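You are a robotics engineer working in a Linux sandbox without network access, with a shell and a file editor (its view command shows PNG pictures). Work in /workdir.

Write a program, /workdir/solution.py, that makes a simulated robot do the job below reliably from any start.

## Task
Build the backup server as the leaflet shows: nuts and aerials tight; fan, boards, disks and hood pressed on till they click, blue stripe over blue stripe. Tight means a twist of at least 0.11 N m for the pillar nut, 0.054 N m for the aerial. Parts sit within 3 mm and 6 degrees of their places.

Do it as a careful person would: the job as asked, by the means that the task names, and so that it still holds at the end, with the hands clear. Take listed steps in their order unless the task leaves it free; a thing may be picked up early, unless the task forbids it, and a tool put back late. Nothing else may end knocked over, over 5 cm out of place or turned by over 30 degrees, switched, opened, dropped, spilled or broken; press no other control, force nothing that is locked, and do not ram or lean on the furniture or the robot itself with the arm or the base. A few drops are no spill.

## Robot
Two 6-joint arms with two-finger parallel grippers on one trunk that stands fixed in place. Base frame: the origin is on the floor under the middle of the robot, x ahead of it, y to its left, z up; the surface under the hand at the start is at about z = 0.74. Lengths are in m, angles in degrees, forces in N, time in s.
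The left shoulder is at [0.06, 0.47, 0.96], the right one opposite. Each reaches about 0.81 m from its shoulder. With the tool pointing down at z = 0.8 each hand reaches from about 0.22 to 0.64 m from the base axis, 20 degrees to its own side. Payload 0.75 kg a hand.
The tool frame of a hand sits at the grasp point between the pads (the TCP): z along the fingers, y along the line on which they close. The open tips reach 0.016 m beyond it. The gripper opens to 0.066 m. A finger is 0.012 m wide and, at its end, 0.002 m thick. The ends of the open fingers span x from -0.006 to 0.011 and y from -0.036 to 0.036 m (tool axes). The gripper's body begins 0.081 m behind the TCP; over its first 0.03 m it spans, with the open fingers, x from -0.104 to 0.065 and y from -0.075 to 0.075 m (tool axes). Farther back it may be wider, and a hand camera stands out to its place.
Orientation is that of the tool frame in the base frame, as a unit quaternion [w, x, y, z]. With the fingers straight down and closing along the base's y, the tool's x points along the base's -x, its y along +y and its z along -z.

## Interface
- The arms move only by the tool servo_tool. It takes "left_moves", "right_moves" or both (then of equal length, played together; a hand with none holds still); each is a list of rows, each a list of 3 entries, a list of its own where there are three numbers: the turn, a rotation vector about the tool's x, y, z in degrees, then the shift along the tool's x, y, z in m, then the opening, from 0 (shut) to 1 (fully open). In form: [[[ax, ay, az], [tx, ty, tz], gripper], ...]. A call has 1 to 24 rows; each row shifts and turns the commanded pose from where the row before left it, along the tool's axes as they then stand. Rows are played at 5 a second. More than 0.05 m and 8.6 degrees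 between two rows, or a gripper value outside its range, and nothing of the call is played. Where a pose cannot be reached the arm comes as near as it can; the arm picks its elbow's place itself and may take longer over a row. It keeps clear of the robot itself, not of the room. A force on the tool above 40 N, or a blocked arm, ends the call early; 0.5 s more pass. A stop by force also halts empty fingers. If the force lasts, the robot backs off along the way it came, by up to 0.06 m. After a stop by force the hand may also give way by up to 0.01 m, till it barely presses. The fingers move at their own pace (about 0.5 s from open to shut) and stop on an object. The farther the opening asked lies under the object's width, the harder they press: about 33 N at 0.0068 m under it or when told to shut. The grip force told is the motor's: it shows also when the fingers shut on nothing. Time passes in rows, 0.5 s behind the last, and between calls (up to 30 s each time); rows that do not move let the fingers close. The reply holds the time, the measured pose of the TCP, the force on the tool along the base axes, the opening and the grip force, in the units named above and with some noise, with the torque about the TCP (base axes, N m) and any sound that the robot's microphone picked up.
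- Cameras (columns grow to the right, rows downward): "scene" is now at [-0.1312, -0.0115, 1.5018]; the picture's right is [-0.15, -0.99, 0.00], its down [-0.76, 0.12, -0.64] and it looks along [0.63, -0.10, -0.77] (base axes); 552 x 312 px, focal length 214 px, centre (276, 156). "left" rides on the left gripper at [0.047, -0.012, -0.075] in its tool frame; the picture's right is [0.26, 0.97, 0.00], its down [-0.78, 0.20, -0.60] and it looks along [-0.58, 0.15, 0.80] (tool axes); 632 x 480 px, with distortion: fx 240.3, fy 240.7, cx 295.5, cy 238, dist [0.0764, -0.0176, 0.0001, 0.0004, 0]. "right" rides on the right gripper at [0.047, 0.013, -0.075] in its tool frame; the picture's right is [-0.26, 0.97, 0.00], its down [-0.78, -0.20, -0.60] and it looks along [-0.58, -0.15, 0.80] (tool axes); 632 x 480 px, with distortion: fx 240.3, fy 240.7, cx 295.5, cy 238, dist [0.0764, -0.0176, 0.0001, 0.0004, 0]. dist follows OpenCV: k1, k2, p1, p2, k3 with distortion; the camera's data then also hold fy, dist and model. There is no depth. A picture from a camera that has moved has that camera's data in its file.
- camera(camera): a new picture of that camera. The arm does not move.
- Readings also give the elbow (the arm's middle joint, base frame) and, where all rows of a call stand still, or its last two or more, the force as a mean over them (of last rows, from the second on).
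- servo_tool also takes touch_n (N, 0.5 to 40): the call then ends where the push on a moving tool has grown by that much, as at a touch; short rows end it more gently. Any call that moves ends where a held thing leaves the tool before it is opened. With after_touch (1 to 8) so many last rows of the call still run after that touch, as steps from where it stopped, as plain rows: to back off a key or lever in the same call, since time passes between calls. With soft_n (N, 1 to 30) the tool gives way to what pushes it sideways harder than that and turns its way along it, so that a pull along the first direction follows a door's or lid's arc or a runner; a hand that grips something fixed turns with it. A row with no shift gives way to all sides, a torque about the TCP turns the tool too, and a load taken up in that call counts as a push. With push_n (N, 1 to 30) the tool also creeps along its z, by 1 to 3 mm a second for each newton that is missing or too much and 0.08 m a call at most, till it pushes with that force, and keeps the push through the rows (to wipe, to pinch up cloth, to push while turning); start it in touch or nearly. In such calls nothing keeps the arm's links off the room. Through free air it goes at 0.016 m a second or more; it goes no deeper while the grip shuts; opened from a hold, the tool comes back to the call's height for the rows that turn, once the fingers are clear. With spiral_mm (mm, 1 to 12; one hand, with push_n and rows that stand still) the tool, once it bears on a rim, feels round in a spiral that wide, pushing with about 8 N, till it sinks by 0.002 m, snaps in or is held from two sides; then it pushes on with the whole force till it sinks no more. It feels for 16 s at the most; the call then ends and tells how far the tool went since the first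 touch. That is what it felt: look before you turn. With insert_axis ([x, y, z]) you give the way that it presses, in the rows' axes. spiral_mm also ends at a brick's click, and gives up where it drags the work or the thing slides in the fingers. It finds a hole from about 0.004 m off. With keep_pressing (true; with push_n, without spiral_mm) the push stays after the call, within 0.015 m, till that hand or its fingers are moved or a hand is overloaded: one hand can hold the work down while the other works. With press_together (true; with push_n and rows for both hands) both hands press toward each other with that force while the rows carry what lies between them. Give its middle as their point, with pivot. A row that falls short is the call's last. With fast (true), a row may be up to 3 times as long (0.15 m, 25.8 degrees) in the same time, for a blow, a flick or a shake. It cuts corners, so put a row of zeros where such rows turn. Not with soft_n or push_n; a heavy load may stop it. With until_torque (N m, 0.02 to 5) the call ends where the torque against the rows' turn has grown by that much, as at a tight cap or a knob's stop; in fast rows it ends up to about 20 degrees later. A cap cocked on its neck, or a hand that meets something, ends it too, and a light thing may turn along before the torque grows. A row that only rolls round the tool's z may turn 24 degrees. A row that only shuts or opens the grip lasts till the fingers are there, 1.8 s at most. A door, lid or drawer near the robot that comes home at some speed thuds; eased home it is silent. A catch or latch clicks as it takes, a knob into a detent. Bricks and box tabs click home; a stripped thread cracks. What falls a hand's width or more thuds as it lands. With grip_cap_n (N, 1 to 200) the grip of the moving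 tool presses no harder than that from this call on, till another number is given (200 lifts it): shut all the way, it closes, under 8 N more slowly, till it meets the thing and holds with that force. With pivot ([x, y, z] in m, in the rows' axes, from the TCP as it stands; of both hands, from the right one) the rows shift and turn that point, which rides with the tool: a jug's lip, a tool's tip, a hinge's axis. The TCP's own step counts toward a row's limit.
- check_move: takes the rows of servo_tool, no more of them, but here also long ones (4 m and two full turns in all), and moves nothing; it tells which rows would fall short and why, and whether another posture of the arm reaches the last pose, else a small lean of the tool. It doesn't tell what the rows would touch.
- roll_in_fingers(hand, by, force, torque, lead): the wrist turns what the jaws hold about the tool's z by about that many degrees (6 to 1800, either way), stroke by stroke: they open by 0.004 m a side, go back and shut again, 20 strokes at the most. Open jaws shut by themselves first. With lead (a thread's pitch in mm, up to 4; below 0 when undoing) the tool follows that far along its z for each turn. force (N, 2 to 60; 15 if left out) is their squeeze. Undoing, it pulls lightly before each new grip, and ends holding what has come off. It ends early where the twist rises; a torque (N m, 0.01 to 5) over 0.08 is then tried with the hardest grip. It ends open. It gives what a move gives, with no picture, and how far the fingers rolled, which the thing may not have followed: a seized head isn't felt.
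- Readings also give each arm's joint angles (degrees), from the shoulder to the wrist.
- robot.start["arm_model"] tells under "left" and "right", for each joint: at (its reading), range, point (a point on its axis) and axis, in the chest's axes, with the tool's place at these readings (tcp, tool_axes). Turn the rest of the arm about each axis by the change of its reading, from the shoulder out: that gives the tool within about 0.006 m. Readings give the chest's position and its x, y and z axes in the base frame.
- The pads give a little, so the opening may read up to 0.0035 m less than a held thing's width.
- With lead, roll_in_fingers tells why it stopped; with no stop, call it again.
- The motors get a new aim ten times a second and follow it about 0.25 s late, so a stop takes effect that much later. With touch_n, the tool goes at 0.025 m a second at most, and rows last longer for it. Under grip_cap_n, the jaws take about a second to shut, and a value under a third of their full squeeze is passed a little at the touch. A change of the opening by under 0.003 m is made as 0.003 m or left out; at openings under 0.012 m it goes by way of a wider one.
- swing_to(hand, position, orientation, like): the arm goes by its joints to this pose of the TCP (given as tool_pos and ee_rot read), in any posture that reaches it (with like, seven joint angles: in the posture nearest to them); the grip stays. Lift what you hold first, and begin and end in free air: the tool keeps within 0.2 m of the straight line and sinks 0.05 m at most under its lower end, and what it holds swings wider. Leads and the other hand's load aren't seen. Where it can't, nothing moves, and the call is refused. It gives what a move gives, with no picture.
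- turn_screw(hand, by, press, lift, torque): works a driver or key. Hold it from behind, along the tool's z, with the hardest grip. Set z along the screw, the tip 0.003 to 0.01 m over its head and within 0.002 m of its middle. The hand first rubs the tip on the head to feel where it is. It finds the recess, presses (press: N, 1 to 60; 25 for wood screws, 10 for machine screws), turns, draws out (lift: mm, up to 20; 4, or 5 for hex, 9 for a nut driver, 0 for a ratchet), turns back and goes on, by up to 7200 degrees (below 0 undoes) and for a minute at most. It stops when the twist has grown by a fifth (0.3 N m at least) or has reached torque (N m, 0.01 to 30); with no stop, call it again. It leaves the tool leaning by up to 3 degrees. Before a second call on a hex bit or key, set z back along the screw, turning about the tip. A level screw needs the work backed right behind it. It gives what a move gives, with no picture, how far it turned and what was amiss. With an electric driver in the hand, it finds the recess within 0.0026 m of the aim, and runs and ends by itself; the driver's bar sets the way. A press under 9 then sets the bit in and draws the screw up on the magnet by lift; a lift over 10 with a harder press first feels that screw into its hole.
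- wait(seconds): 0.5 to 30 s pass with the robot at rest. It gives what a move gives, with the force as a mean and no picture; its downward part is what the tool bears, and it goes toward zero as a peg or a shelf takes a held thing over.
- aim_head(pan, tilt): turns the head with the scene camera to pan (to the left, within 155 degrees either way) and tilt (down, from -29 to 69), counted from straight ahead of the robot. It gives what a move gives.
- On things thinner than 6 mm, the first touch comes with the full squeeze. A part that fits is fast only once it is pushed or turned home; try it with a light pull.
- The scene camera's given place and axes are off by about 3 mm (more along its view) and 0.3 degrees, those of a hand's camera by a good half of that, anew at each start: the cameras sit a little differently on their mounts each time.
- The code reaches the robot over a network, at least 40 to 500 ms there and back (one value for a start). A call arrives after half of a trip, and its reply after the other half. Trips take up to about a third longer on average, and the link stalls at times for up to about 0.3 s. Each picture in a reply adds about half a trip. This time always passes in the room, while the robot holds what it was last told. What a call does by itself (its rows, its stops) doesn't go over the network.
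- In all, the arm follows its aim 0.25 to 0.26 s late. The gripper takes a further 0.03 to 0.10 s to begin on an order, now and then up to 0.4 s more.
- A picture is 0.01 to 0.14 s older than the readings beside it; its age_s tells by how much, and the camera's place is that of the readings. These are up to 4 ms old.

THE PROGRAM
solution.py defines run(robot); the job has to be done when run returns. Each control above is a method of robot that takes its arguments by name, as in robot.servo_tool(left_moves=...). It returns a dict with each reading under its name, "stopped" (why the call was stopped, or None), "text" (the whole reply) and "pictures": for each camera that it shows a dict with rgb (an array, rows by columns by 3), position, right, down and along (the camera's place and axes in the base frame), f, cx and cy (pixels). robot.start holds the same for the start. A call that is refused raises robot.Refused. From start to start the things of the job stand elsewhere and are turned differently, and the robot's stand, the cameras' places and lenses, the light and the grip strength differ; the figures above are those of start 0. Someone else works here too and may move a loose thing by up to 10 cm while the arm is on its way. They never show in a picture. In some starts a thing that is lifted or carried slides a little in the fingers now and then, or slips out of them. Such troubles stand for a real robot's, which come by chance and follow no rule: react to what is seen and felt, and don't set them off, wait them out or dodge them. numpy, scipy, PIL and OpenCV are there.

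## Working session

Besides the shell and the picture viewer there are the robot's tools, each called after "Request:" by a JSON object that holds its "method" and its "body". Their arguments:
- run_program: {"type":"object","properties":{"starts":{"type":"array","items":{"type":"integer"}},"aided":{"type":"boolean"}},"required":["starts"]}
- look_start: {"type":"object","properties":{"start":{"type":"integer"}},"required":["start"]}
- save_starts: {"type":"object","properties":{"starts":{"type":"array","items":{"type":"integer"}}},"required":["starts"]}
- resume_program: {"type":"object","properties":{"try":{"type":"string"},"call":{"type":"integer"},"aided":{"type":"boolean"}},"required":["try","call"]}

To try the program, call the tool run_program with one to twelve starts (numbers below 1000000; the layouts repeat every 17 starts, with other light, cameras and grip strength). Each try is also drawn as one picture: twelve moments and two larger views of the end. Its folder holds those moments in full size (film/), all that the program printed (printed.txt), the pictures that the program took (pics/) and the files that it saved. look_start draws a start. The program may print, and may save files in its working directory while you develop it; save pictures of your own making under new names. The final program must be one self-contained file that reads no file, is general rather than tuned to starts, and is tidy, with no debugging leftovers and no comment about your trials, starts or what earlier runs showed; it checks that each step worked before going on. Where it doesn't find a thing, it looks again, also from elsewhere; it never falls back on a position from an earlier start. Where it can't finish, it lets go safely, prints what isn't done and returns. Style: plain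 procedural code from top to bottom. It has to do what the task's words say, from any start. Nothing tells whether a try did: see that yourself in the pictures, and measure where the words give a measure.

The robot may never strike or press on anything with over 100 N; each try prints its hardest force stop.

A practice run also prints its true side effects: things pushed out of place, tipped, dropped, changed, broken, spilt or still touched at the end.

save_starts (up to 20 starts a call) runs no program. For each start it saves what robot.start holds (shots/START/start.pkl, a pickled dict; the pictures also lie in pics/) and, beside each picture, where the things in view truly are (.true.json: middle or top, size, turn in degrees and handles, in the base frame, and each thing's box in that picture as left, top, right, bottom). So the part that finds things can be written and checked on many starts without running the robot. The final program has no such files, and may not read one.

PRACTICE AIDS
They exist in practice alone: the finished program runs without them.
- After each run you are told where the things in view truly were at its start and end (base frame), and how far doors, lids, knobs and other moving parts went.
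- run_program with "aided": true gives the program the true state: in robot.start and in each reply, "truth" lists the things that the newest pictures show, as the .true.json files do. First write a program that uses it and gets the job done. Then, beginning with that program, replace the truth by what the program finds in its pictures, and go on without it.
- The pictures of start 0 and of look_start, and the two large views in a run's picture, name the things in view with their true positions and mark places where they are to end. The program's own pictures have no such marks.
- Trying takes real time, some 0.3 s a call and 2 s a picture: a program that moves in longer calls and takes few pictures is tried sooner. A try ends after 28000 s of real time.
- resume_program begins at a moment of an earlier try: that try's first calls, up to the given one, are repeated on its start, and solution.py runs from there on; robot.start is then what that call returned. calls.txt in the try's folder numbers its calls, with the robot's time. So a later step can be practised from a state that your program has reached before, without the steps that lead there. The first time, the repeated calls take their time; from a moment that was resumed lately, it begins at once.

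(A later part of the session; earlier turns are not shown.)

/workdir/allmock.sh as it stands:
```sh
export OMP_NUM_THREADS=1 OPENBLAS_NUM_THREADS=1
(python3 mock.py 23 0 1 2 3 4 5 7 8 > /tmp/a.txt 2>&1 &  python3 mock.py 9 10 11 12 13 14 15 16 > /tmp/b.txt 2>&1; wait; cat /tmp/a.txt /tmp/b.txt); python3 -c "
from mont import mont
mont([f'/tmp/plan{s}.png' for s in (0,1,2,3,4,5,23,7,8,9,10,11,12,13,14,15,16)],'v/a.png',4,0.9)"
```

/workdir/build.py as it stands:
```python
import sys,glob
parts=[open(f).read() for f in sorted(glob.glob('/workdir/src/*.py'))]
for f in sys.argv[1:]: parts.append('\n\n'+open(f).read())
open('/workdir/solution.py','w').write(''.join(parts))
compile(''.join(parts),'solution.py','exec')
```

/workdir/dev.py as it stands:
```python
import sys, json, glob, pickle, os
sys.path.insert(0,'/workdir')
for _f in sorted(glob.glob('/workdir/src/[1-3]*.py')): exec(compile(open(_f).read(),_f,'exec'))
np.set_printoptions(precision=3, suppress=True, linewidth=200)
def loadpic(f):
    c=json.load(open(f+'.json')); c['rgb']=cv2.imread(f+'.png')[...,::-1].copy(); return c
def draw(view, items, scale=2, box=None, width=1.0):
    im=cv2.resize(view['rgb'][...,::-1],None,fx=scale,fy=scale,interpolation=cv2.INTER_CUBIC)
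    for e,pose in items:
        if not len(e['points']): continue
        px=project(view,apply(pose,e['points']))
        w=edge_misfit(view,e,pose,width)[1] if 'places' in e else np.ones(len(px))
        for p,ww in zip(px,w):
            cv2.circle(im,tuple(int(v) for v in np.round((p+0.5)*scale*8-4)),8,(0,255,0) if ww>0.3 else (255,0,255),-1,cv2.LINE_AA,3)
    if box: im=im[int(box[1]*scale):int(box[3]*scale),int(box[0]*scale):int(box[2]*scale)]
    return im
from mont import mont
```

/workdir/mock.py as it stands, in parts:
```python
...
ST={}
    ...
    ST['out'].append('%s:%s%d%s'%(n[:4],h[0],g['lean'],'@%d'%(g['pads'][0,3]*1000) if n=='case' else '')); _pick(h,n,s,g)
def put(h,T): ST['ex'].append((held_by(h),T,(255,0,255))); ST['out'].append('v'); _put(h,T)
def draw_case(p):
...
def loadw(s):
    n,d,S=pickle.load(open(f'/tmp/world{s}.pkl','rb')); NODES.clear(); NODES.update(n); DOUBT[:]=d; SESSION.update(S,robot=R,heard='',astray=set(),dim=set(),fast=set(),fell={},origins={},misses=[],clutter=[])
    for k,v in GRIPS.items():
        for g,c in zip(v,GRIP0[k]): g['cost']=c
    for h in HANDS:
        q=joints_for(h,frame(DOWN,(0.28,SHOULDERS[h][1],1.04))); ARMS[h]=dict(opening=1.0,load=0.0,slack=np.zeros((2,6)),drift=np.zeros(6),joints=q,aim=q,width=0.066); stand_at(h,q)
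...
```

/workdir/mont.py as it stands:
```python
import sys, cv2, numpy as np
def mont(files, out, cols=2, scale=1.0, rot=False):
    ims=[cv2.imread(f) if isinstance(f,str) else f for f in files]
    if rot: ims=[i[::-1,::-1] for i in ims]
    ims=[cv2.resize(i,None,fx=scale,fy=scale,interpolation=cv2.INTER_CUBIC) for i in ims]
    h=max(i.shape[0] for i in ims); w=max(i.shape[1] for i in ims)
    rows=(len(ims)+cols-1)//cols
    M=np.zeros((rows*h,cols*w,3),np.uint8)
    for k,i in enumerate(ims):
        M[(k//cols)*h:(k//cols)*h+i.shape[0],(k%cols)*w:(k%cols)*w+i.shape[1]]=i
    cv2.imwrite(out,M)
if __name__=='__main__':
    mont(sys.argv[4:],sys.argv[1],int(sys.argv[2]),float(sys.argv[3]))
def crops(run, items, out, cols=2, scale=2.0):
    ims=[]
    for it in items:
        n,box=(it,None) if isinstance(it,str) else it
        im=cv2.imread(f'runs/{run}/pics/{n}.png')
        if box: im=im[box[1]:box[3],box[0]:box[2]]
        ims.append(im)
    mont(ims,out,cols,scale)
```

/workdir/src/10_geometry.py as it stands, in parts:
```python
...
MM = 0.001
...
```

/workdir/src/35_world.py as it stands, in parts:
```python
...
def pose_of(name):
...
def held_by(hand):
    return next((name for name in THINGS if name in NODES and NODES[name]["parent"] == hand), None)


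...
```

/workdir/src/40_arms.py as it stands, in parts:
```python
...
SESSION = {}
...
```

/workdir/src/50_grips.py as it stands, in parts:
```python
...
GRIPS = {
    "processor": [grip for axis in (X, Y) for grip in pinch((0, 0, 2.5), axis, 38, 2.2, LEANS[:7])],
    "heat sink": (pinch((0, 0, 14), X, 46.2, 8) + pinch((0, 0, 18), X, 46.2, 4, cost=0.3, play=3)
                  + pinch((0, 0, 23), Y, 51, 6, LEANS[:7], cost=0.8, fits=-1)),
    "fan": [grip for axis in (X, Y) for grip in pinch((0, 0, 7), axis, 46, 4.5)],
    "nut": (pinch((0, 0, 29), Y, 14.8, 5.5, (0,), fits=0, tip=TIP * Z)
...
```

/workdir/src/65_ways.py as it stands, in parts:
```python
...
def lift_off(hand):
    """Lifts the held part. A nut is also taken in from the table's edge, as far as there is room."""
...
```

```bash
cd /workdir && python3 - <<'E'
s=open('mock.py').read()
s=s.replace("    for k,v in GRIPS.items():\n        for g,c","    SESSION['near']=0.14+0.003*np.flatnonzero((SESSION['bare']>0).any(1))[0]\n    for k,v in GRIPS.items():\n        for g,c")
s=s.replace("def put(h,T): ST['ex'].append((held_by(h),T,(255,0,255))); ST['out'].append('v');","_lo=lift_off\ndef lift_off(h):\n    x=pose_of(h)[0,3]; _lo(h); x=pose_of(h)[0,3]-x\n    if x>0.01: ST['out'].append('IN%.0f'%(x/MM))\ndef put(h,T): ST['ex'].append((held_by(h),T,(255,0,255))); ST['out'].append('v%.0f'%((T[0,3]-SESSION['near'])*100));")
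open('mock.py','w').write(s)
E
bash allmock.sh | cut -c1-420
```

```text
23 heat:l0 v14 fan:l-8 v6 nut :r-67 v16 case:r8@45 ->0.36,0.02,-101 proc:l0 heat:l0 nut :r-82 v11 nut :l-44 v20 nut :l0 nut :l0 fan:l-8 wire:l0 memo:l0 memo:l0 disk:l0 disk:l8 hood:r8 aeri:r-30 aeri:l0 aeri:r-20 aeri:r0 OK | calls 781 rows 4014 est 1428s cpu 63
0 heat:l0 v10 fan:l0 v22 nut :l-52 v34 case:l32@13 ->0.34,0.02,169 proc:r0 heat:l0 nut :l0 nut :r-97 v25 nut :l-38 v15 nut :r0 fan:l0 cards hood:r0 aeri:r0 aeri:r0 OK | calls 802 rows 4101 est 1462s cpu 59
1 heat:l0 v6 fan:l0 v5 case:r32@77 ->0.38,0.06,-112 proc:l-16 heat:l0 nut :l-44 IN29 v22 nut :l0 ROOM2.0 peg :r0 >0.5 nut :r-67 v12 nut :l-52 v26 nut :l0 fan:l0 cards hood:r16 aeri:r-40 aeri:l0 aeri:r0 OK | calls 805 rows 4090 est 1462s cpu 68
2 heat:l0 v11 fan:l0 v22 nut :l-67 v32 case:l-16@0 ->0.44,0.11,84 proc:l0 heat:l0 nut :l-67 v11 nut :l0 nut :l0 fan:l0 wire:l16 memo:l0 memo:l0 disk:l0 disk:l8 hood:r-40 aeri:r-20 aeri:l0 aeri:r-50 aeri:l0 OK | calls 782 rows 4153 est 1456s cpu 53
3 heat:l0 v11 fan:r0 v14 nut :l-67 v21 case:l0@-79 ->0.53,0.06,23 case:l-24@45 ->0.35,0.09,93 proc:l-8 heat:l0 nut :l0 nut :r0 v18 nut :l-44 v20 nut :r0 fan:r-8 cards hood:r-24 aeri:r0 aeri:r-30 aeri:l0 OK | calls 835 rows 4433 est 1555s cpu 64
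4 heat:l0 v18 case:l0@45 ->0.42,0.15,81 proc:l0 heat:l0 nut :r-52 v15 nut :l0 nut :r-44 IN65 v15 nut :l0 fan:l0 cards hood:r-48 aeri:r-20 aeri:l0 aeri:l-40 aeri:l0 OK | calls 755 rows 4010 est 1406s cpu 68
5 fan:l0 v14 case:r32@45 ->0.58,-0.02,-69 case:r40@13 ->0.57,0.01,-23 case:l-16@-79 ->0.42,0.05,5 proc:r16 heat:l-8 nut :r-67 v16 nut :r0 nut :r-44 IN28 v1 nut :l0 IN23 fan:l0 wire:l0 memo:l0 memo:l0 disk:l-8 disk:l-8 hood:r-32 aeri:r-20 aeri:l0 aeri:r-50 aeri:l0 OK | calls 815 rows 4231 est 1498s cpu 56
7 heat:l0 v11 case:l16@-79 ->0.39,0.06,-4 proc:l-8 heat:l0 nut :r-44 v13 nut :r0 nut :r-82 v14 nut :r-44 v10 nut :l0 fan:l0 cards hood:r-40 aeri:r-30 aeri:l0 aeri:r-40 aeri:l0 OK | calls 785 rows 4039 est 1436s cpu 77
8 fan:l0 v21 case:l0@-79 ->0.44,0.10,28 proc:l0 heat:l0 nut :l-97 v10 nut :l-44 v10 nut :l0 nut :l-52 v15 nut :l0 fan:l0 cards hood:r-40 aeri:l-20 aeri:l0 aeri:l-30 aeri:l0 OK | calls 776 rows 4054 est 1432s cpu 72
9 heat:l0 v6 nut :l-38 v11 case:r24@45 ->0.39,0.05,-108 proc:l-8 heat:l0 nut :l0 nut :l-112 v10 nut :l-52 v9 nut :l0 fan:l0 cards hood:r16 aeri:r-40 aeri:l0 aeri:r0 OK | calls 769 rows 3858 est 1387s cpu 59
10 fan:l8 v18 case:l-24@45 ->0.36,-0.00,10 proc:r0 heat:l0 ROOMinf peg :r16 >1.3 nut :r-44 v36 nut :r0 nut :r-82 v34 nut :r-67 v36 nut :r0 fan:l0 wire:l-8 memo:l0 memo:l0 disk:l0 disk:l-8 hood:r0 aeri:r0 aeri:r-30 aeri:l0 OK | calls 789 rows 4185 est 1468s cpu 94
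11 heat:l0 v9 fan:l0 v22 case:l32@13 ->0.34,0.04,163 proc:r-8 heat:l0 nut :l-52 v13 nut :l0 nut :l-52 IN28 v13 nut :l0 fan:l0 cards hood:r8 aeri:r0 aeri:r0 OK | calls 781 rows 3913 est 1407s cpu 56
12 fan:l0 v7 nut :l-44 v11 case:l0@45 ->0.45,0.14,45 proc:l0 heat:l0 nut :l-97 v11 nut :l-52 v9 nut :l0 nut :l0 fan:l0 cards hood:r-48 aeri:l-20 aeri:l0 aeri:l-30 aeri:l0 OK | calls 770 rows 3807 est 1377s cpu 56
13 heat:l0 v5 nut :l-38 v10 case:l8@13 ->0.45,0.10,26 proc:l0 heat:l0 nut :l0 nut :l-127 v17 nut :l-44 v18 nut :l0 fan:l0 cards hood:r-40 aeri:l-20 aeri:l0 aeri:l-40 aeri:l0 OK | calls 772 rows 3992 est 1416s cpu 59
14 fan:l0 v25 nut :r-44 v8 case:r16@45 ->0.38,0.03,-100 proc:r16 heat:l0 nut :l-67 v10 nut :l0 nut :l0 fan:l0 wire:l0 memo:l0 memo:l0 disk:l0 disk:l8 hood:r8 aeri:r-40 aeri:l0 aeri:r0 OK | calls 742 rows 3654 est 1324s cpu 54
15 heat:l0 v10 nut :l-44 IN33 v9 case:l16@-79 ->0.37,0.06,1 proc:r8 heat:l0 nut :r-52 v17 nut :r0 nut :l0 fan:l0 cards hood:r-24 aeri:r-20 aeri:l0 aeri:r-40 aeri:l0 OK | calls 768 rows 3988 est 1412s cpu 55
16 heat:l0 v7 case:l0@13 ->0.44,0.06,18 proc:l0 heat:l0 nut :l-97 IN69 v10 nut :l-44 v10 nut :l0 nut :l-67 IN24 v15 nut :l0 fan:l0 wire:l-8 memo:l0 memo:l0 disk:l0 disk:l-8 hood:r-32 aeri:r-20 aeri:l0 aeri:l-30 aeri:l0 OK | calls 755 rows 3828 est 1370s cpu 70
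```

```bash
cd /workdir && python3 build.py exp/dev.py exp/fitlog.py
```

```text
(no output)
```

Request:
{"method": "run_program", "body": {"starts": [225,226,227,228,230,232,233,235,236,237,239,246], "aided": true}}

```text
start 225: the program ran to its end; ended at 1433 s after 810 calls; force stops 0; side effects: none; picture: runs/077_start225/film.png
truly, at the start (base frame, m): server case middle [0.478, 0.067, 0.757], turned 92.0 degrees; processor middle [0.351, 0.012, 0.764], turned -89.0 degrees; heat sink middle [0.339, 0.17, 0.753], turned -162.0 degrees; pillar nut middle [0.308, -0.23, 0.747], turned 170.0 degrees; pillar nut middle [0.294, -0.178, 0.747], turned -96.0 degrees; cooling fan middle [0.319, 0.28, 0.746], turned -115.0 degrees; memory module middle [0.456, 0.328, 0.769], turned -95.0 degrees; memory module middle [0.452, 0.284, 0.769], turned -95.0 degrees; wireless card middle [0.391, 0.312, 0.77], turned -95.0 degrees; hard disk middle [0.573, 0.317, 0.789], turned -95.0 degrees; hard disk middle [0.568, 0.273, 0.789], turned -95.0 degrees; server hood middle [0.536, -0.127, 0.792], turned 0.0 degrees; aerial middle [0.354, -0.125, 0.796], turned -89.0 degrees; aerial middle [0.355, -0.17, 0.796], turned -89.0 degrees; peg holder middle [0.353, -0.075, 0.751], turned -89.0 degrees; slotted holder middle [0.503, 0.301, 0.754], turned -95.0 degrees
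truly, at the end (base frame, m): server case middle [0.399, 0.161, 0.757], turned 77.0 degrees; server hood middle [0.399, 0.161, 0.802], turned 77.0 degrees; aerial middle [0.331, 0.1, 0.882], turned 1.0 degrees; aerial middle [0.366, 0.246, 0.882], turned -103.0 degrees; webcam middle [0.425, 0.475, 0.749], turned -6.0 degrees; brown pizza box left front ear middle [0.378, 0.631, 0.741], turned to -0.0 degrees (shut 90.0, open 0.0); brown pizza box inner wall middle [0.485, 0.574, 0.741], turned to -0.0 degrees (shut 90.0, open 0.0); brown pizza box wall top middle [0.485, 0.602, 0.741], turned to -0.0 degrees (shut 90.0, open 0.0); brown pizza box front wall middle [0.485, 0.631, 0.741], turned to -0.0 degrees (shut 90.0, open 0.0); usb hub middle [0.555, 0.48, 0.748], turned 5.0 degrees; slotted holder middle [0.503, 0.302, 0.754], turned -96.0 degrees; brown pizza box left side middle [0.378, 0.738, 0.741], turned to -0.0 degrees (shut 90.0, open 0.0)
truly, parts that move: brown pizza box left front ear turns from 90 (shut) to 0 (open) degrees: -0 at the start, -0 to -0 on the way, -0 at the end; brown pizza box inner wall turns from 90 (shut) to 0 (open) degrees: -0 at the start, -0 to -0 on the way, -0 at the end; brown pizza box wall top turns from 90 (shut) to 0 (open) degrees: -0 at the start, -0 to -0 on the way, -0 at the end; brown pizza box front wall turns from 90 (shut) to 0 (open) degrees: -0 at the start, -0 to -0 on the way, -0 at the end; brown pizza box left side turns from 90 (shut) to 0 (open) degrees: -0 at the start, -0 to -0 on the way, -0 at the end
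[810] The server is built.

start 226: the program ran to its end; ended at 1868 s after 1027 calls; force stops 0; side effects: none; picture: runs/077_start226/film.png
truly, at the start (base frame, m): server case middle [0.603, -0.029, 0.757], turned -95.0 degrees; processor middle [0.416, -0.109, 0.764], turned -96.0 degrees; heat sink middle [0.6, 0.295, 0.753], turned 91.0 degrees; pillar nut middle [0.335, -0.102, 0.747], turned 130.0 degrees; pillar nut middle [0.358, -0.289, 0.753], turned 172.0 degrees; cooling fan middle [0.406, 0.032, 0.746], turned -148.0 degrees; memory module middle [0.417, 0.21, 0.769], turned -90.0 degrees; memory module middle [0.417, 0.166, 0.769], turned -90.0 degrees; wireless card middle [0.354, 0.188, 0.77], turned -90.0 degrees; hard disk middle [0.534, 0.209, 0.789], turned -90.0 degrees; hard disk middle [0.534, 0.165, 0.789], turned -90.0 degrees; server hood middle [0.568, -0.236, 0.792], turned -7.0 degrees; aerial middle [0.402, -0.245, 0.796], turned -96.0 degrees; aerial middle [0.398, -0.29, 0.796], turned -96.0 degrees; peg holder middle [0.407, -0.195, 0.751], turned -96.0 degrees; slotted holder middle [0.467, 0.188, 0.754], turned -90.0 degrees
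truly, at the end (base frame, m): server case middle [0.398, 0.045, 0.757], turned 0.0 degrees; server hood middle [0.398, 0.045, 0.802], turned 0.0 degrees; aerial middle [0.323, 0.096, 0.882], turned 105.0 degrees; aerial middle [0.473, 0.097, 0.882], turned 74.0 degrees; brown pizza box left front ear middle [0.428, 0.531, 0.741], turned to -0.0 degrees (shut 90.0, open 0.0); webcam middle [0.475, 0.375, 0.749], turned -6.0 degrees; brown pizza box left side middle [0.428, 0.638, 0.741], turned to -0.0 degrees (shut 90.0, open 0.0); brown pizza box inner wall middle [0.535, 0.474, 0.741], turned to -0.0 degrees (shut 90.0, open 0.0); brown pizza box wall top middle [0.535, 0.502, 0.741], turned to -0.0 degrees (shut 90.0, open 0.0); brown pizza box front wall middle [0.535, 0.531, 0.741], turned to -0.0 degrees (shut 90.0, open 0.0); peg holder middle [0.408, -0.196, 0.751], turned -95.0 degrees; brown pizza box middle [0.535, 0.638, 0.741], turned 0.0 degrees; brown pizza box left back ear middle [0.428, 0.745, 0.741], turned to 0.0 degrees (shut 90.0, open 0.0); usb hub middle [0.605, 0.38, 0.748], turned 5.0 degrees; slotted holder middle [0.467, 0.188, 0.754], turned -90.0 degrees
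truly, parts that move: brown pizza box left front ear turns from 90 (shut) to 0 (open) degrees: -0 at the start, -0 to -0 on the way, -0 at the end; brown pizza box left side turns from 90 (shut) to 0 (open) degrees: -0 at the start, -0 to -0 on the way, -0 at the end; brown pizza box inner wall turns from 90 (shut) to 0 (open) degrees: -0 at the start, -0 to -0 on the way, -0 at the end; brown pizza box wall top turns from 90 (shut) to 0 (open) degrees: -0 at the start, -0 to -0 on the way, -0 at the end; brown pizza box front wall turns from 90 (shut) to 0 (open) degrees: -0 at the start, -0 to -0 on the way, -0 at the end; brown pizza box left back ear turns from 90 (shut) to 0 (open) degrees: 0 at the start, 0 to 0 on the way, 0 at the end
[97] Setback with the processor: the case is not where it was
[144] Setback with the processor: the case is not where it was
[420] Setback with the nut 2: the nut 2 is not where it was
[1027] The server is built.

start 227: the program ran to its end; ended at 1831 s after 883 calls; force stops 0; side effects: none; picture: runs/077_start227/film.png
truly, at the start (base frame, m): server case middle [0.448, 0.027, 0.757], turned -95.0 degrees; processor middle [0.224, -0.019, 0.764], turned -93.0 degrees; heat sink middle [0.301, 0.097, 0.753], turned 161.0 degrees; pillar nut middle [0.301, 0.011, 0.747], turned 133.0 degrees; pillar nut middle [0.276, -0.096, 0.747], turned 67.0 degrees; cooling fan middle [0.321, -0.05, 0.746], turned 87.0 degrees; memory module middle [0.324, 0.255, 0.769], turned -95.0 degrees; memory module middle [0.32, 0.211, 0.769], turned -95.0 degrees; wireless card middle [0.26, 0.239, 0.77], turned -95.0 degrees; hard disk middle [0.441, 0.244, 0.789], turned -95.0 degrees; hard disk middle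 [0.437, 0.201, 0.789], turned -95.0 degrees; server hood middle [0.438, -0.191, 0.792], turned 7.0 degrees; aerial middle [0.216, -0.156, 0.796], turned -93.0 degrees; aerial middle [0.214, -0.201, 0.796], turned -93.0 degrees; peg holder middle [0.219, -0.106, 0.751], turned -93.0 degrees; slotted holder middle [0.372, 0.229, 0.754], turned -95.0 degrees
truly, at the end (base frame, m): server case middle [0.326, 0.02, 0.757], turned -93.0 degrees; server hood middle [0.326, 0.02, 0.802], turned -93.0 degrees; aerial middle [0.381, 0.092, 0.882], turned 100.0 degrees; aerial middle [0.375, -0.058, 0.882], turned -93.0 degrees; webcam middle [0.325, 0.425, 0.749], turned -6.0 degrees; brown pizza box left front ear middle [0.278, 0.581, 0.741], turned to -0.0 degrees (shut 90.0, open 0.0); brown pizza box inner wall middle [0.385, 0.524, 0.741], turned to -0.0 degrees (shut 90.0, open 0.0); brown pizza box wall top middle [0.385, 0.552, 0.741], turned to -0.0 degrees (shut 90.0, open 0.0); brown pizza box front wall middle [0.385, 0.581, 0.741], turned to -0.0 degrees (shut 90.0, open 0.0); usb hub middle [0.455, 0.43, 0.748], turned 5.0 degrees; brown pizza box left side middle [0.278, 0.688, 0.741], turned to -0.0 degrees (shut 90.0, open 0.0); brown pizza box right front ear middle [0.492, 0.581, 0.741], turned to -0.0 degrees (shut 90.0, open 0.0); brown pizza box middle [0.385, 0.688, 0.741], turned 0.0 degrees; slotted holder middle [0.372, 0.229, 0.754], turned -95.0 degrees; brown pizza box right side middle [0.492, 0.688, 0.741], turned to -0.0 degrees (shut 90.0, open 0.0); brown pizza box left back ear middle [0.278, 0.795, 0.741], turned to 0.0 degrees (shut 90.0, open 0.0)
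truly, parts that move: brown pizza box left front ear turns from 90 (shut) to 0 (open) degrees: -0 at the start, -0 to -0 on the way, -0 at the end; brown pizza box inner wall turns from 90 (shut) to 0 (open) degrees: -0 at the start, -0 to -0 on the way, -0 at the end; brown pizza box wall top turns from 90 (shut) to 0 (open) degrees: -0 at the start, -0 to -0 on the way, -0 at the end; brown pizza box front wall turns from 90 (shut) to 0 (open) degrees: -0 at the start, -0 to -0 on the way, -0 at the end; brown pizza box left side turns from 90 (shut) to 0 (open) degrees: -0 at the start, -0 to -0 on the way, -0 at the end; brown pizza box right front ear turns from 90 (shut) to 0 (open) degrees: -0 at the start, -0 to -0 on the way, -0 at the end; brown pizza box right side turns from 90 (shut) to 0 (open) degrees: -0 at the start, -0 to -0 on the way, -0 at the end; brown pizza box left back ear turns from 90 (shut) to 0 (open) degrees: 0 at the start, 0 to 0 on the way, 0 at the end
[883] The server is built.

start 228: the program ran to its end; ended at 1406 s after 849 calls; force stops 0; side effects: none; picture: runs/077_start228/film.png
truly, at the start (base frame, m): server case middle [0.562, 0.002, 0.757], turned -85.0 degrees; processor middle [0.317, -0.055, 0.764], turned -82.0 degrees; heat sink middle [0.334, 0.054, 0.753], turned 38.0 degrees; pillar nut middle [0.342, -0.137, 0.761], turned -24.0 degrees; pillar nut middle [0.391, -0.328, 0.747], turned -117.0 degrees; cooling fan middle [0.318, 0.191, 0.746], turned -98.0 degrees; memory module middle [0.461, 0.222, 0.769], turned -87.0 degrees; memory module middle [0.463, 0.178, 0.769], turned -87.0 degrees; wireless card middle [0.399, 0.196, 0.77], turned -87.0 degrees; hard disk middle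 [0.578, 0.228, 0.789], turned -87.0 degrees; hard disk middle [0.58, 0.184, 0.789], turned -87.0 degrees; server hood middle [0.543, -0.24, 0.792], turned 6.0 degrees; aerial middle [0.335, -0.19, 0.796], turned -82.0 degrees; aerial middle [0.341, -0.235, 0.796], turned -82.0 degrees; peg holder middle [0.329, -0.141, 0.751], turned -82.0 degrees; slotted holder middle [0.512, 0.202, 0.754], turned -87.0 degrees
truly, at the end (base frame, m): server case middle [0.379, 0.072, 0.757], turned -3.0 degrees; server hood middle [0.379, 0.072, 0.802], turned -3.0 degrees; aerial middle [0.307, 0.129, 0.882], turned 27.0 degrees; aerial middle [0.457, 0.12, 0.882], turned 43.0 degrees; brown pizza box left front ear middle [0.378, 0.531, 0.741], turned to -0.0 degrees (shut 90.0, open 0.0); webcam middle [0.425, 0.375, 0.749], turned -6.0 degrees; brown pizza box left side middle [0.378, 0.638, 0.741], turned to -0.0 degrees (shut 90.0, open 0.0); brown pizza box inner wall middle [0.485, 0.474, 0.741], turned to -0.0 degrees (shut 90.0, open 0.0); brown pizza box wall top middle [0.485, 0.502, 0.741], turned to -0.0 degrees (shut 90.0, open 0.0); brown pizza box front wall middle [0.485, 0.531, 0.741], turned to -0.0 degrees (shut 90.0, open 0.0); brown pizza box middle [0.485, 0.638, 0.741], turned 0.0 degrees; usb hub middle [0.555, 0.38, 0.748], turned 5.0 degrees; brown pizza box left back ear middle [0.378, 0.745, 0.741], turned to 0.0 degrees (shut 90.0, open 0.0); brown pizza box right front ear middle [0.592, 0.531, 0.741], turned to -0.0 degrees (shut 90.0, open 0.0); peg holder middle [0.331, -0.139, 0.751], turned -83.0 degrees
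truly, parts that move: brown pizza box left front ear turns from 90 (shut) to 0 (open) degrees: -0 at the start, -0 to -0 on the way, -0 at the end; brown pizza box left side turns from 90 (shut) to 0 (open) degrees: -0 at the start, -0 to -0 on the way, -0 at the end; brown pizza box inner wall turns from 90 (shut) to 0 (open) degrees: -0 at the start, -0 to -0 on the way, -0 at the end; brown pizza box wall top turns from 90 (shut) to 0 (open) degrees: -0 at the start, -0 to -0 on the way, -0 at the end; brown pizza box right front ear turns from 90 (shut) to 0 (open) degrees: -0 at the start, -0 to -0 on the way, -0 at the end; brown pizza box front wall turns from 90 (shut) to 0 (open) degrees: -0 at the start, -0 to -0 on the way, -0 at the end; brown pizza box left back ear turns from 90 (shut) to 0 (open) degrees: 0 at the start, 0 to 0 on the way, 0 at the end
[849] The server is built.

start 230: the program ran to its end; ended at 1507 s after 881 calls; force stops 0; side effects: none; picture: runs/077_start230/film.png
truly, at the start (base frame, m): server case middle [0.487, 0.055, 0.757], turned -79.0 degrees; processor middle [0.308, -0.07, 0.764], turned -96.0 degrees; heat sink middle [0.302, 0.138, 0.753], turned -105.0 degrees; pillar nut middle [0.358, 0.041, 0.747], turned -159.0 degrees; pillar nut middle [0.243, 0.069, 0.753], turned -173.0 degrees; cooling fan middle [0.268, 0.045, 0.746], turned -111.0 degrees; memory module middle [0.34, 0.284, 0.769], turned -97.0 degrees; memory module middle [0.334, 0.241, 0.769], turned -97.0 degrees; wireless card middle [0.274, 0.27, 0.77], turned -97.0 degrees; hard disk middle [0.456, 0.271, 0.789], turned -97.0 degrees; hard disk middle [0.451, 0.227, 0.789], turned -97.0 degrees; server hood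 middle [0.47, -0.177, 0.792], turned 175.0 degrees; aerial middle [0.294, -0.207, 0.796], turned -96.0 degrees; aerial middle [0.29, -0.251, 0.796], turned -96.0 degrees; peg holder middle [0.299, -0.157, 0.751], turned -96.0 degrees; slotted holder middle [0.386, 0.257, 0.754], turned -97.0 degrees
truly, at the end (base frame, m): server case middle [0.38, 0.039, 0.757], turned -134.0 degrees; server hood middle [0.38, 0.039, 0.802], turned -134.0 degrees; aerial middle [0.469, 0.058, 0.882], turned -88.0 degrees; aerial middle [0.366, -0.051, 0.882], turned 17.0 degrees; webcam middle [0.375, 0.425, 0.749], turned -6.0 degrees; brown pizza box left front ear middle [0.328, 0.581, 0.741], turned to -0.0 degrees (shut 90.0, open 0.0); brown pizza box inner wall middle [0.435, 0.524, 0.741], turned to -0.0 degrees (shut 90.0, open 0.0); brown pizza box wall top middle [0.435, 0.552, 0.741], turned to -0.0 degrees (shut 90.0, open 0.0); brown pizza box front wall middle [0.435, 0.581, 0.741], turned to -0.0 degrees (shut 90.0, open 0.0); usb hub middle [0.505, 0.43, 0.748], turned 5.0 degrees; brown pizza box left side middle [0.328, 0.688, 0.741], turned to -0.0 degrees (shut 90.0, open 0.0); slotted holder middle [0.385, 0.257, 0.754], turned -97.0 degrees; brown pizza box middle [0.435, 0.688, 0.741], turned 0.0 degrees; brown pizza box right front ear middle [0.542, 0.581, 0.741], turned to -0.0 degrees (shut 90.0, open 0.0); peg holder middle [0.295, -0.162, 0.751], turned -95.0 degrees; brown pizza box left back ear middle [0.328, 0.795, 0.741], turned to 0.0 degrees (shut 90.0, open 0.0)
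truly, parts that move: brown pizza box left front ear turns from 90 (shut) to 0 (open) degrees: -0 at the start, -0 to -0 on the way, -0 at the end; brown pizza box inner wall turns from 90 (shut) to 0 (open) degrees: -0 at the start, -0 to -0 on the way, -0 at the end; brown pizza box wall top turns from 90 (shut) to 0 (open) degrees: -0 at the start, -0 to -0 on the way, -0 at the end; brown pizza box front wall turns from 90 (shut) to 0 (open) degrees: -0 at the start, -0 to -0 on the way, -0 at the end; brown pizza box left side turns from 90 (shut) to 0 (open) degrees: -0 at the start, -0 to -0 on the way, -0 at the end; brown pizza box right front ear turns from 90 (shut) to 0 (open) degrees: -0 at the start, -0 to -0 on the way, -0 at the end; brown pizza box left back ear turns from 90 (shut) to 0 (open) degrees: 0 at the start, 0 to 0 on the way, 0 at the end
[35] Setback with the processor: the heat sink is not where it was
[107] Setback with the processor: the nut 1 is not where it was
[881] The server is built.

start 232: the program ran to its end; ended at 1642 s after 931 calls; force stops 0; side effects: none; picture: runs/077_start232/film.png
truly, at the start (base frame, m): server case middle [0.526, 0.024, 0.757], turned -92.0 degrees; processor middle [0.3, -0.076, 0.764], turned -87.0 degrees; heat sink middle [0.3, 0.107, 0.753], turned -88.0 degrees; pillar nut middle [0.272, 0.22, 0.747], turned 148.0 degrees; pillar nut middle [0.237, 0.202, 0.747], turned -156.0 degrees; cooling fan middle [0.311, -0.007, 0.746], turned -86.0 degrees; memory module middle [0.401, 0.262, 0.769], turned -79.0 degrees; memory module middle [0.41, 0.219, 0.769], turned -79.0 degrees; wireless card middle [0.344, 0.228, 0.77], turned -79.0 degrees; hard disk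 middle [0.516, 0.284, 0.789], turned -79.0 degrees; hard disk middle [0.525, 0.241, 0.789], turned -79.0 degrees; server hood middle [0.48, -0.185, 0.792], turned -1.0 degrees; aerial middle [0.307, -0.213, 0.796], turned -87.0 degrees; aerial middle [0.31, -0.258, 0.796], turned -87.0 degrees; slotted holder middle [0.454, 0.25, 0.754], turned -79.0 degrees; peg holder middle [0.305, -0.163, 0.751], turned -87.0 degrees
truly, at the end (base frame, m): server case middle [0.326, 0.043, 0.757], turned 164.0 degrees; heat sink middle [0.357, 0.034, 0.775], turned -16.0 degrees; wireless card middle [0.406, 0.077, 0.768], turned 164.0 degrees; server hood middle [0.326, 0.043, 0.802], turned 164.0 degrees; aerial middle [0.384, -0.028, 0.882], turned 29.0 degrees; aerial middle [0.239, 0.013, 0.882], turned 44.0 degrees; webcam middle [0.375, 0.425, 0.749], turned -6.0 degrees; brown pizza box left front ear middle [0.328, 0.581, 0.741], turned to -0.0 degrees (shut 90.0, open 0.0); brown pizza box inner wall middle [0.435, 0.524, 0.741], turned to -0.0 degrees (shut 90.0, open 0.0); brown pizza box wall top middle [0.435, 0.552, 0.741], turned to -0.0 degrees (shut 90.0, open 0.0); brown pizza box front wall middle [0.435, 0.581, 0.741], turned to -0.0 degrees (shut 90.0, open 0.0); usb hub middle [0.505, 0.43, 0.748], turned 5.0 degrees; brown pizza box left side middle [0.328, 0.688, 0.741], turned to -0.0 degrees (shut 90.0, open 0.0); brown pizza box middle [0.435, 0.688, 0.741], turned 0.0 degrees; slotted holder middle [0.454, 0.25, 0.754], turned -79.0 degrees; brown pizza box right front ear middle [0.542, 0.581, 0.741], turned to -0.0 degrees (shut 90.0, open 0.0)
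truly, parts that move: brown pizza box left front ear turns from 90 (shut) to 0 (open) degrees: -0 at the start, -0 to -0 on the way, -0 at the end; brown pizza box inner wall turns from 90 (shut) to 0 (open) degrees: -0 at the start, -0 to -0 on the way, -0 at the end; brown pizza box wall top turns from 90 (shut) to 0 (open) degrees: -0 at the start, -0 to -0 on the way, -0 at the end; brown pizza box front wall turns from 90 (shut) to 0 (open) degrees: -0 at the start, -0 to -0 on the way, -0 at the end; brown pizza box left side turns from 90 (shut) to 0 (open) degrees: -0 at the start, -0 to -0 on the way, -0 at the end; brown pizza box right front ear turns from 90 (shut) to 0 (open) degrees: -0 at the start, -0 to -0 on the way, -0 at the end
[931] The server is built.

start 233: the program ran to its end; ended at 1051 s after 476 calls; force stops 0; side effects: none; picture: runs/077_start233/film.png
truly, at the start (base frame, m): server case middle [0.492, 0.134, 0.757], turned -85.0 degrees; processor middle [0.306, 0.035, 0.764], turned -86.0 degrees; heat sink middle [0.267, 0.197, 0.753], turned -176.0 degrees; pillar nut middle [0.339, 0.163, 0.747], turned 179.0 degrees; cooling fan middle [0.363, 0.129, 0.746], turned 173.0 degrees; memory module middle [0.394, 0.339, 0.769], turned -78.0 degrees; memory module middle [0.403, 0.296, 0.769], turned -78.0 degrees; wireless card middle [0.337, 0.304, 0.77], turned -78.0 degrees; hard disk middle [0.509, 0.363, 0.789], turned -78.0 degrees; hard disk middle [0.518, 0.319, 0.789], turned -78.0 degrees; server hood middle [0.475, -0.072, 0.792], turned 6.0 degrees; aerial middle [0.316, -0.101, 0.796], turned -86.0 degrees; aerial middle [0.319, -0.146, 0.796], turned -86.0 degrees; peg holder middle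 [0.312, -0.052, 0.751], turned -86.0 degrees; slotted holder middle [0.447, 0.327, 0.754], turned -78.0 degrees; webcam middle [0.375, 0.525, 0.749], turned -6.0 degrees
truly, at the end (base frame, m): server case middle [0.452, 0.143, 0.757], turned 47.0 degrees; processor middle [0.359, 0.043, 0.743], turned -132.0 degrees; heat sink middle [0.267, 0.197, 0.753], turned -176.0 degrees; pillar nut middle [0.326, 0.222, 0.757], turned -130.0 degrees; cooling fan middle [0.288, 0.102, 0.746], turned 15.0 degrees; memory module middle [0.394, 0.339, 0.769], turned -78.0 degrees; memory module middle [0.403, 0.296, 0.769], turned -78.0 degrees; wireless card middle [0.337, 0.304, 0.77], turned -78.0 degrees; hard disk middle [0.509, 0.363, 0.789], turned -78.0 degrees; hard disk middle [0.518, 0.319, 0.789], turned -78.0 degrees; server hood middle [0.475, -0.072, 0.792], turned 6.0 degrees; aerial middle [0.316, -0.102, 0.796], turned -86.0 degrees; aerial middle [0.319, -0.146, 0.796], turned -86.0 degrees; peg holder middle [0.312, -0.052, 0.751], turned -86.0 degrees; slotted holder middle [0.447, 0.327, 0.754], turned -78.0 degrees; webcam middle [0.375, 0.525, 0.749], turned -6.0 degrees
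truly, parts that move: brown pizza box left front ear turns from 90 (shut) to 0 (open) degrees: -0 at the start, -0 to -0 on the way, -0 at the end; brown pizza box inner wall turns from 90 (shut) to 0 (open) degrees: -0 at the start, -0 to -0 on the way, -0 at the end
[119] Setback with the processor: the processor is not where it was
[162] Setback with the processor: no grip leads the processor to its seat
[224] Setback with the processor: no grip leads the processor to its seat
[266] Setback with the processor: no grip leads the processor to its seat
[327] Setback with the processor: no grip leads the processor to its seat
[369] Setback with the processor: no grip leads the processor to its seat
[434] Setback with the processor: no grip leads the processor to its seat
[476] Setback with the processor: no grip leads the processor to its seat
ABORT too many setbacks

start 235: the program ran to its end; ended at 1426 s after 813 calls; force stops 0; side effects: none; picture: runs/077_start235/film.png
truly, at the start (base frame, m): server case middle [0.512, 0.005, 0.757], turned -101.0 degrees; processor middle [0.339, -0.114, 0.764], turned -96.0 degrees; heat sink middle [0.393, 0.303, 0.753], turned 91.0 degrees; pillar nut middle [0.385, 0.069, 0.747], turned 178.0 degrees; pillar nut middle [0.291, 0.157, 0.747], turned 172.0 degrees; cooling fan middle [0.368, 0.031, 0.746], turned -115.0 degrees; memory module middle [0.454, 0.213, 0.769], turned -91.0 degrees; memory module middle [0.453, 0.169, 0.769], turned -91.0 degrees; wireless card middle [0.391, 0.192, 0.77], turned -91.0 degrees; hard disk middle [0.571, 0.21, 0.789], turned -91.0 degrees; hard disk middle [0.57, 0.166, 0.789], turned -91.0 degrees; server hood middle [0.495, -0.243, 0.792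], turned -5.0 degrees; aerial middle [0.326, -0.25, 0.796], turned -96.0 degrees; aerial middle [0.322, -0.295, 0.796], turned -96.0 degrees; peg holder middle [0.331, -0.2, 0.751], turned -96.0 degrees; slotted holder middle [0.503, 0.19, 0.754], turned -91.0 degrees
truly, at the end (base frame, m): server case middle [0.365, 0.04, 0.757], turned -100.0 degrees; server hood middle [0.365, 0.04, 0.802], turned -100.0 degrees; aerial middle [0.429, 0.105, 0.882], turned -34.0 degrees; aerial middle [0.403, -0.043, 0.882], turned 20.0 degrees; brown pizza box left front ear middle [0.378, 0.531, 0.741], turned to -0.0 degrees (shut 90.0, open 0.0); webcam middle [0.425, 0.375, 0.749], turned -6.0 degrees; brown pizza box left side middle [0.378, 0.638, 0.741], turned to -0.0 degrees (shut 90.0, open 0.0); brown pizza box inner wall middle [0.485, 0.474, 0.741], turned to -0.0 degrees (shut 90.0, open 0.0); brown pizza box wall top middle [0.485, 0.502, 0.741], turned to -0.0 degrees (shut 90.0, open 0.0); brown pizza box front wall middle [0.485, 0.531, 0.741], turned to -0.0 degrees (shut 90.0, open 0.0); peg holder middle [0.33, -0.2, 0.751], turned -96.0 degrees; brown pizza box middle [0.485, 0.638, 0.741], turned 0.0 degrees; usb hub middle [0.555, 0.38, 0.748], turned 5.0 degrees; brown pizza box left back ear middle [0.378, 0.745, 0.741], turned to 0.0 degrees (shut 90.0, open 0.0); brown pizza box right front ear middle [0.592, 0.531, 0.741], turned to -0.0 degrees (shut 90.0, open 0.0)
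truly, parts that move: brown pizza box left front ear turns from 90 (shut) to 0 (open) degrees: -0 at the start, -0 to -0 on the way, -0 at the end; brown pizza box inner wall turns from 90 (shut) to 0 (open) degrees: -0 at the start, -0 to -0 on the way, -0 at the end; brown pizza box left side turns from 90 (shut) to 0 (open) degrees: -0 at the start, -0 to -0 on the way, -0 at the end; brown pizza box wall top turns from 90 (shut) to 0 (open) degrees: -0 at the start, -0 to -0 on the way, -0 at the end; brown pizza box front wall turns from 90 (shut) to 0 (open) degrees: -0 at the start, -0 to -0 on the way, -0 at the end; brown pizza box left back ear turns from 90 (shut) to 0 (open) degrees: 0 at the start, 0 to 0 on the way, 0 at the end; brown pizza box right front ear turns from 90 (shut) to 0 (open) degrees: -0 at the start, -0 to -0 on the way, -0 at the end
[813] The server is built.

start 236: the program ran to its end; ended at 1549 s after 872 calls; force stops 0; side effects: none; picture: runs/077_start236/film.png
truly, at the start (base frame, m): server case middle [0.539, 0.049, 0.757], turned -113.0 degrees; processor middle [0.378, -0.056, 0.764], turned -90.0 degrees; heat sink middle [0.348, 0.127, 0.753], turned -82.0 degrees; pillar nut middle [0.307, -0.177, 0.747], turned -124.0 degrees; pillar nut middle [0.339, 0.022, 0.747], turned -111.0 degrees; cooling fan middle [0.315, 0.305, 0.746], turned 151.0 degrees; memory module middle [0.455, 0.274, 0.769], turned -75.0 degrees; memory module middle [0.467, 0.232, 0.769], turned -75.0 degrees; wireless card middle [0.4, 0.237, 0.77], turned -75.0 degrees; hard disk middle [0.569, 0.304, 0.789], turned -75.0 degrees; hard disk middle [0.58, 0.261, 0.789], turned -75.0 degrees; server hood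 middle [0.55, -0.173, 0.792], turned -2.0 degrees; aerial middle [0.379, -0.193, 0.796], turned -90.0 degrees; aerial middle [0.38, -0.238, 0.796], turned -90.0 degrees; slotted holder middle [0.509, 0.266, 0.754], turned -75.0 degrees; peg holder middle [0.379, -0.143, 0.751], turned -90.0 degrees
truly, at the end (base frame, m): server case middle [0.355, 0.061, 0.757], turned 0.0 degrees; server hood middle [0.355, 0.061, 0.802], turned 0.0 degrees; aerial middle [0.28, 0.113, 0.882], turned -15.0 degrees; aerial middle [0.43, 0.113, 0.882], turned 123.0 degrees; webcam middle [0.425, 0.425, 0.749], turned -6.0 degrees; brown pizza box left front ear middle [0.378, 0.581, 0.741], turned to -0.0 degrees (shut 90.0, open 0.0); brown pizza box inner wall middle [0.485, 0.524, 0.741], turned to -0.0 degrees (shut 90.0, open 0.0); brown pizza box front wall middle [0.485, 0.581, 0.741], turned to -0.0 degrees (shut 90.0, open 0.0); brown pizza box left side middle [0.378, 0.688, 0.741], turned to -0.0 degrees (shut 90.0, open 0.0); usb hub middle [0.555, 0.43, 0.748], turned 5.0 degrees; brown pizza box middle [0.485, 0.688, 0.741], turned 0.0 degrees; slotted holder middle [0.509, 0.265, 0.754], turned -75.0 degrees; brown pizza box right front ear middle [0.592, 0.581, 0.741], turned to -0.0 degrees (shut 90.0, open 0.0); peg holder middle [0.377, -0.145, 0.751], turned -90.0 degrees
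truly, parts that move: brown pizza box left front ear turns from 90 (shut) to 0 (open) degrees: -0 at the start, -0 to -0 on the way, -0 at the end; brown pizza box inner wall turns from 90 (shut) to 0 (open) degrees: -0 at the start, -0 to -0 on the way, -0 at the end; brown pizza box front wall turns from 90 (shut) to 0 (open) degrees: -0 at the start, -0 to -0 on the way, -0 at the end; brown pizza box wall top turns from 90 (shut) to 0 (open) degrees: -0 at the start, -0 to -0 on the way, -0 at the end; brown pizza box left side turns from 90 (shut) to 0 (open) degrees: -0 at the start, -0 to -0 on the way, -0 at the end; brown pizza box right front ear turns from 90 (shut) to 0 (open) degrees: -0 at the start, -0 to -0 on the way, -0 at the end
[872] The server is built.

start 237: the program ran to its end; ended at 1734 s after 963 calls; force stops 0; side effects: none; picture: runs/077_start237/film.png
truly, at the start (base frame, m): server case middle [0.478, 0.073, 0.757], turned -81.0 degrees; processor middle [0.304, 0.021, 0.764], turned -90.0 degrees; heat sink middle [0.317, 0.16, 0.753], turned -90.0 degrees; pillar nut middle [0.232, 0.072, 0.747], turned 163.0 degrees; pillar nut middle [0.236, 0.128, 0.747], turned -118.0 degrees; cooling fan middle [0.301, 0.368, 0.746], turned -30.0 degrees; memory module middle [0.389, 0.283, 0.769], turned -89.0 degrees; memory module middle [0.389, 0.239, 0.769], turned -89.0 degrees; wireless card middle [0.326, 0.26, 0.77], turned -89.0 degrees; hard disk middle [0.506, 0.284, 0.789], turned -89.0 degrees; hard disk middle [0.506, 0.24, 0.789], turned -89.0 degrees; server hood middle [0.462, -0.14, 0.792], turned 1.0 degrees; aerial middle [0.304, -0.116, 0.796], turned -90.0 degrees; aerial middle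 [0.305, -0.161, 0.796], turned -90.0 degrees; webcam middle [0.375, 0.475, 0.749], turned -6.0 degrees; usb hub middle [0.505, 0.48, 0.748], turned 5.0 degrees
truly, at the end (base frame, m): server case middle [0.424, 0.083, 0.757], turned 13.0 degrees; server hood middle [0.424, 0.083, 0.802], turned 13.0 degrees; aerial middle [0.34, 0.117, 0.882], turned 73.0 degrees; aerial middle [0.486, 0.151, 0.882], turned 45.0 degrees; webcam middle [0.375, 0.475, 0.749], turned -6.0 degrees; brown pizza box left front ear middle [0.328, 0.631, 0.741], turned to -0.0 degrees (shut 90.0, open 0.0); brown pizza box inner wall middle [0.435, 0.574, 0.741], turned to -0.0 degrees (shut 90.0, open 0.0); brown pizza box wall top middle [0.435, 0.602, 0.741], turned to -0.0 degrees (shut 90.0, open 0.0); usb hub middle [0.505, 0.48, 0.748], turned 5.0 degrees; brown pizza box front wall middle [0.435, 0.631, 0.741], turned to -0.0 degrees (shut 90.0, open 0.0); slotted holder middle [0.438, 0.262, 0.754], turned -89.0 degrees; brown pizza box left side middle [0.328, 0.738, 0.741], turned to -0.0 degrees (shut 90.0, open 0.0); brown pizza box right front ear middle [0.542, 0.631, 0.741], turned to -0.0 degrees (shut 90.0, open 0.0); brown pizza box middle [0.435, 0.738, 0.741], turned 0.0 degrees
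truly, parts that move: brown pizza box left front ear turns from 90 (shut) to 0 (open) degrees: -0 at the start, -0 to -0 on the way, -0 at the end; brown pizza box inner wall turns from 90 (shut) to 0 (open) degrees: -0 at the start, -0 to -0 on the way, -0 at the end; brown pizza box wall top turns from 90 (shut) to 0 (open) degrees: -0 at the start, -0 to -0 on the way, -0 at the end; brown pizza box front wall turns from 90 (shut) to 0 (open) degrees: -0 at the start, -0 to -0 on the way, -0 at the end; brown pizza box left side turns from 90 (shut) to 0 (open) degrees: -0 at the start, -0 to -0 on the way, -0 at the end; brown pizza box right front ear turns from 90 (shut) to 0 (open) degrees: -0 at the start, -0 to -0 on the way, -0 at the end
[121] Setback with the heat sink: the heat sink is not where it was
[963] The server is built.

start 239: the program ran to its end; ended at 1469 s after 850 calls; force stops 0; side effects: none; picture: runs/077_start239/film.png
truly, at the start (base frame, m): server case middle [0.557, -0.017, 0.757], turned -83.0 degrees; processor middle [0.338, -0.078, 0.764], turned -98.0 degrees; heat sink middle [0.387, 0.008, 0.753], turned -95.0 degrees; pillar nut middle [0.323, -0.147, 0.761], turned 60.0 degrees; pillar nut middle [0.353, -0.249, 0.747], turned -175.0 degrees; cooling fan middle [0.372, 0.125, 0.746], turned -19.0 degrees; memory module middle [0.462, 0.257, 0.769], turned -95.0 degrees; memory module middle [0.458, 0.213, 0.769], turned -95.0 degrees; wireless card middle [0.397, 0.24, 0.77], turned -95.0 degrees; hard disk middle [0.578, 0.247, 0.789], turned -95.0 degrees; hard disk middle [0.575, 0.203, 0.789], turned -95.0 degrees; server hood middle [0.524, -0.247, 0.792], turned 2.0 degrees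; aerial middle [0.319, -0.214, 0.796], turned -98.0 degrees; aerial middle [0.312, -0.258, 0.796], turned -98.0 degrees; peg holder middle [0.326, -0.164, 0.751], turned -98.0 degrees; slotted holder middle [0.509, 0.231, 0.754], turned -95.0 degrees
truly, at the end (base frame, m): server case middle [0.375, 0.065, 0.757], turned -119.0 degrees; server hood middle [0.375, 0.065, 0.802], turned -119.0 degrees; aerial middle [0.457, 0.104, 0.882], turned -45.0 degrees; aerial middle [0.383, -0.026, 0.882], turned 16.0 degrees; brown pizza box left front ear middle [0.378, 0.531, 0.741], turned to -0.0 degrees (shut 90.0, open 0.0); webcam middle [0.425, 0.375, 0.749], turned -6.0 degrees; brown pizza box left side middle [0.378, 0.638, 0.741], turned to -0.0 degrees (shut 90.0, open 0.0); brown pizza box inner wall middle [0.485, 0.474, 0.741], turned to -0.0 degrees (shut 90.0, open 0.0); brown pizza box wall top middle [0.485, 0.502, 0.741], turned to -0.0 degrees (shut 90.0, open 0.0); brown pizza box front wall middle [0.485, 0.531, 0.741], turned to -0.0 degrees (shut 90.0, open 0.0); brown pizza box middle [0.485, 0.638, 0.741], turned 0.0 degrees; usb hub middle [0.555, 0.38, 0.748], turned 5.0 degrees; brown pizza box left back ear middle [0.378, 0.745, 0.741], turned to 0.0 degrees (shut 90.0, open 0.0); peg holder middle [0.326, -0.164, 0.751], turned -98.0 degrees; brown pizza box right front ear middle [0.592, 0.531, 0.741], turned to -0.0 degrees (shut 90.0, open 0.0); slotted holder middle [0.509, 0.231, 0.754], turned -95.0 degrees
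truly, parts that move: brown pizza box left front ear turns from 90 (shut) to 0 (open) degrees: -0 at the start, -0 to -0 on the way, -0 at the end; brown pizza box left side turns from 90 (shut) to 0 (open) degrees: -0 at the start, -0 to -0 on the way, -0 at the end; brown pizza box inner wall turns from 90 (shut) to 0 (open) degrees: -0 at the start, -0 to -0 on the way, -0 at the end; brown pizza box wall top turns from 90 (shut) to 0 (open) degrees: -0 at the start, -0 to -0 on the way, -0 at the end; brown pizza box front wall turns from 90 (shut) to 0 (open) degrees: -0 at the start, -0 to -0 on the way, -0 at the end; brown pizza box left back ear turns from 90 (shut) to 0 (open) degrees: 0 at the start, 0 to 0 on the way, 0 at the end; brown pizza box right front ear turns from 90 (shut) to 0 (open) degrees: -0 at the start, -0 to -0 on the way, -0 at the end
[154] Setback with the heat sink: the heat sink has slid between the pads
[850] The server is built.

start 246: the program ran to its end; ended at 1669 s after 883 calls; force stops 0; side effects: none; picture: runs/077_start246/film.png
truly, at the start (base frame, m): server case middle [0.551, 0.131, 0.757], turned -82.0 degrees; processor middle [0.315, 0.025, 0.764], turned -83.0 degrees; heat sink middle [0.363, 0.244, 0.753], turned -78.0 degrees; pillar nut middle [0.281, 0.115, 0.747], turned -173.0 degrees; pillar nut middle [0.379, -0.088, 0.747], turned -18.0 degrees; cooling fan middle [0.374, 0.163, 0.746], turned -83.0 degrees; memory module middle [0.438, 0.399, 0.769], turned -87.0 degrees; memory module middle [0.44, 0.355, 0.769], turned -87.0 degrees; wireless card middle [0.376, 0.373, 0.77], turned -87.0 degrees; hard disk middle [0.555, 0.405, 0.789], turned -87.0 degrees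; hard disk middle [0.557, 0.361, 0.789], turned -87.0 degrees; server hood middle [0.54, -0.095, 0.792], turned 0.0 degrees; aerial middle [0.332, -0.11, 0.796], turned -83.0 degrees; aerial middle [0.338, -0.155, 0.796], turned -83.0 degrees; peg holder middle [0.326, -0.061, 0.751], turned -83.0 degrees; slotted holder middle [0.489, 0.379, 0.754], turned -87.0 degrees
truly, at the end (base frame, m): server case middle [0.425, 0.131, 0.757], turned 28.0 degrees; server hood middle [0.425, 0.131, 0.802], turned 28.0 degrees; aerial middle [0.335, 0.142, 0.882], turned -121.0 degrees; aerial middle [0.468, 0.212, 0.882], turned -76.0 degrees; webcam middle [0.425, 0.525, 0.749], turned -6.0 degrees; slotted holder middle [0.488, 0.379, 0.754], turned -87.0 degrees; brown pizza box left front ear middle [0.378, 0.681, 0.741], turned to -0.0 degrees (shut 90.0, open 0.0); brown pizza box inner wall middle [0.485, 0.624, 0.741], turned to -0.0 degrees (shut 90.0, open 0.0); usb hub middle [0.555, 0.53, 0.748], turned 5.0 degrees; brown pizza box front wall middle [0.485, 0.681, 0.741], turned to -0.0 degrees (shut 90.0, open 0.0)
truly, parts that move: brown pizza box inner wall turns from 90 (shut) to 0 (open) degrees: -0 at the start, -0 to -0 on the way, -0 at the end; brown pizza box left front ear turns from 90 (shut) to 0 (open) degrees: -0 at the start, -0 to -0 on the way, -0 at the end; brown pizza box wall top turns from 90 (shut) to 0 (open) degrees: -0 at the start, -0 to -0 on the way, -0 at the end; brown pizza box front wall turns from 90 (shut) to 0 (open) degrees: -0 at the start, -0 to -0 on the way, -0 at the end
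[883] The server is built.
```

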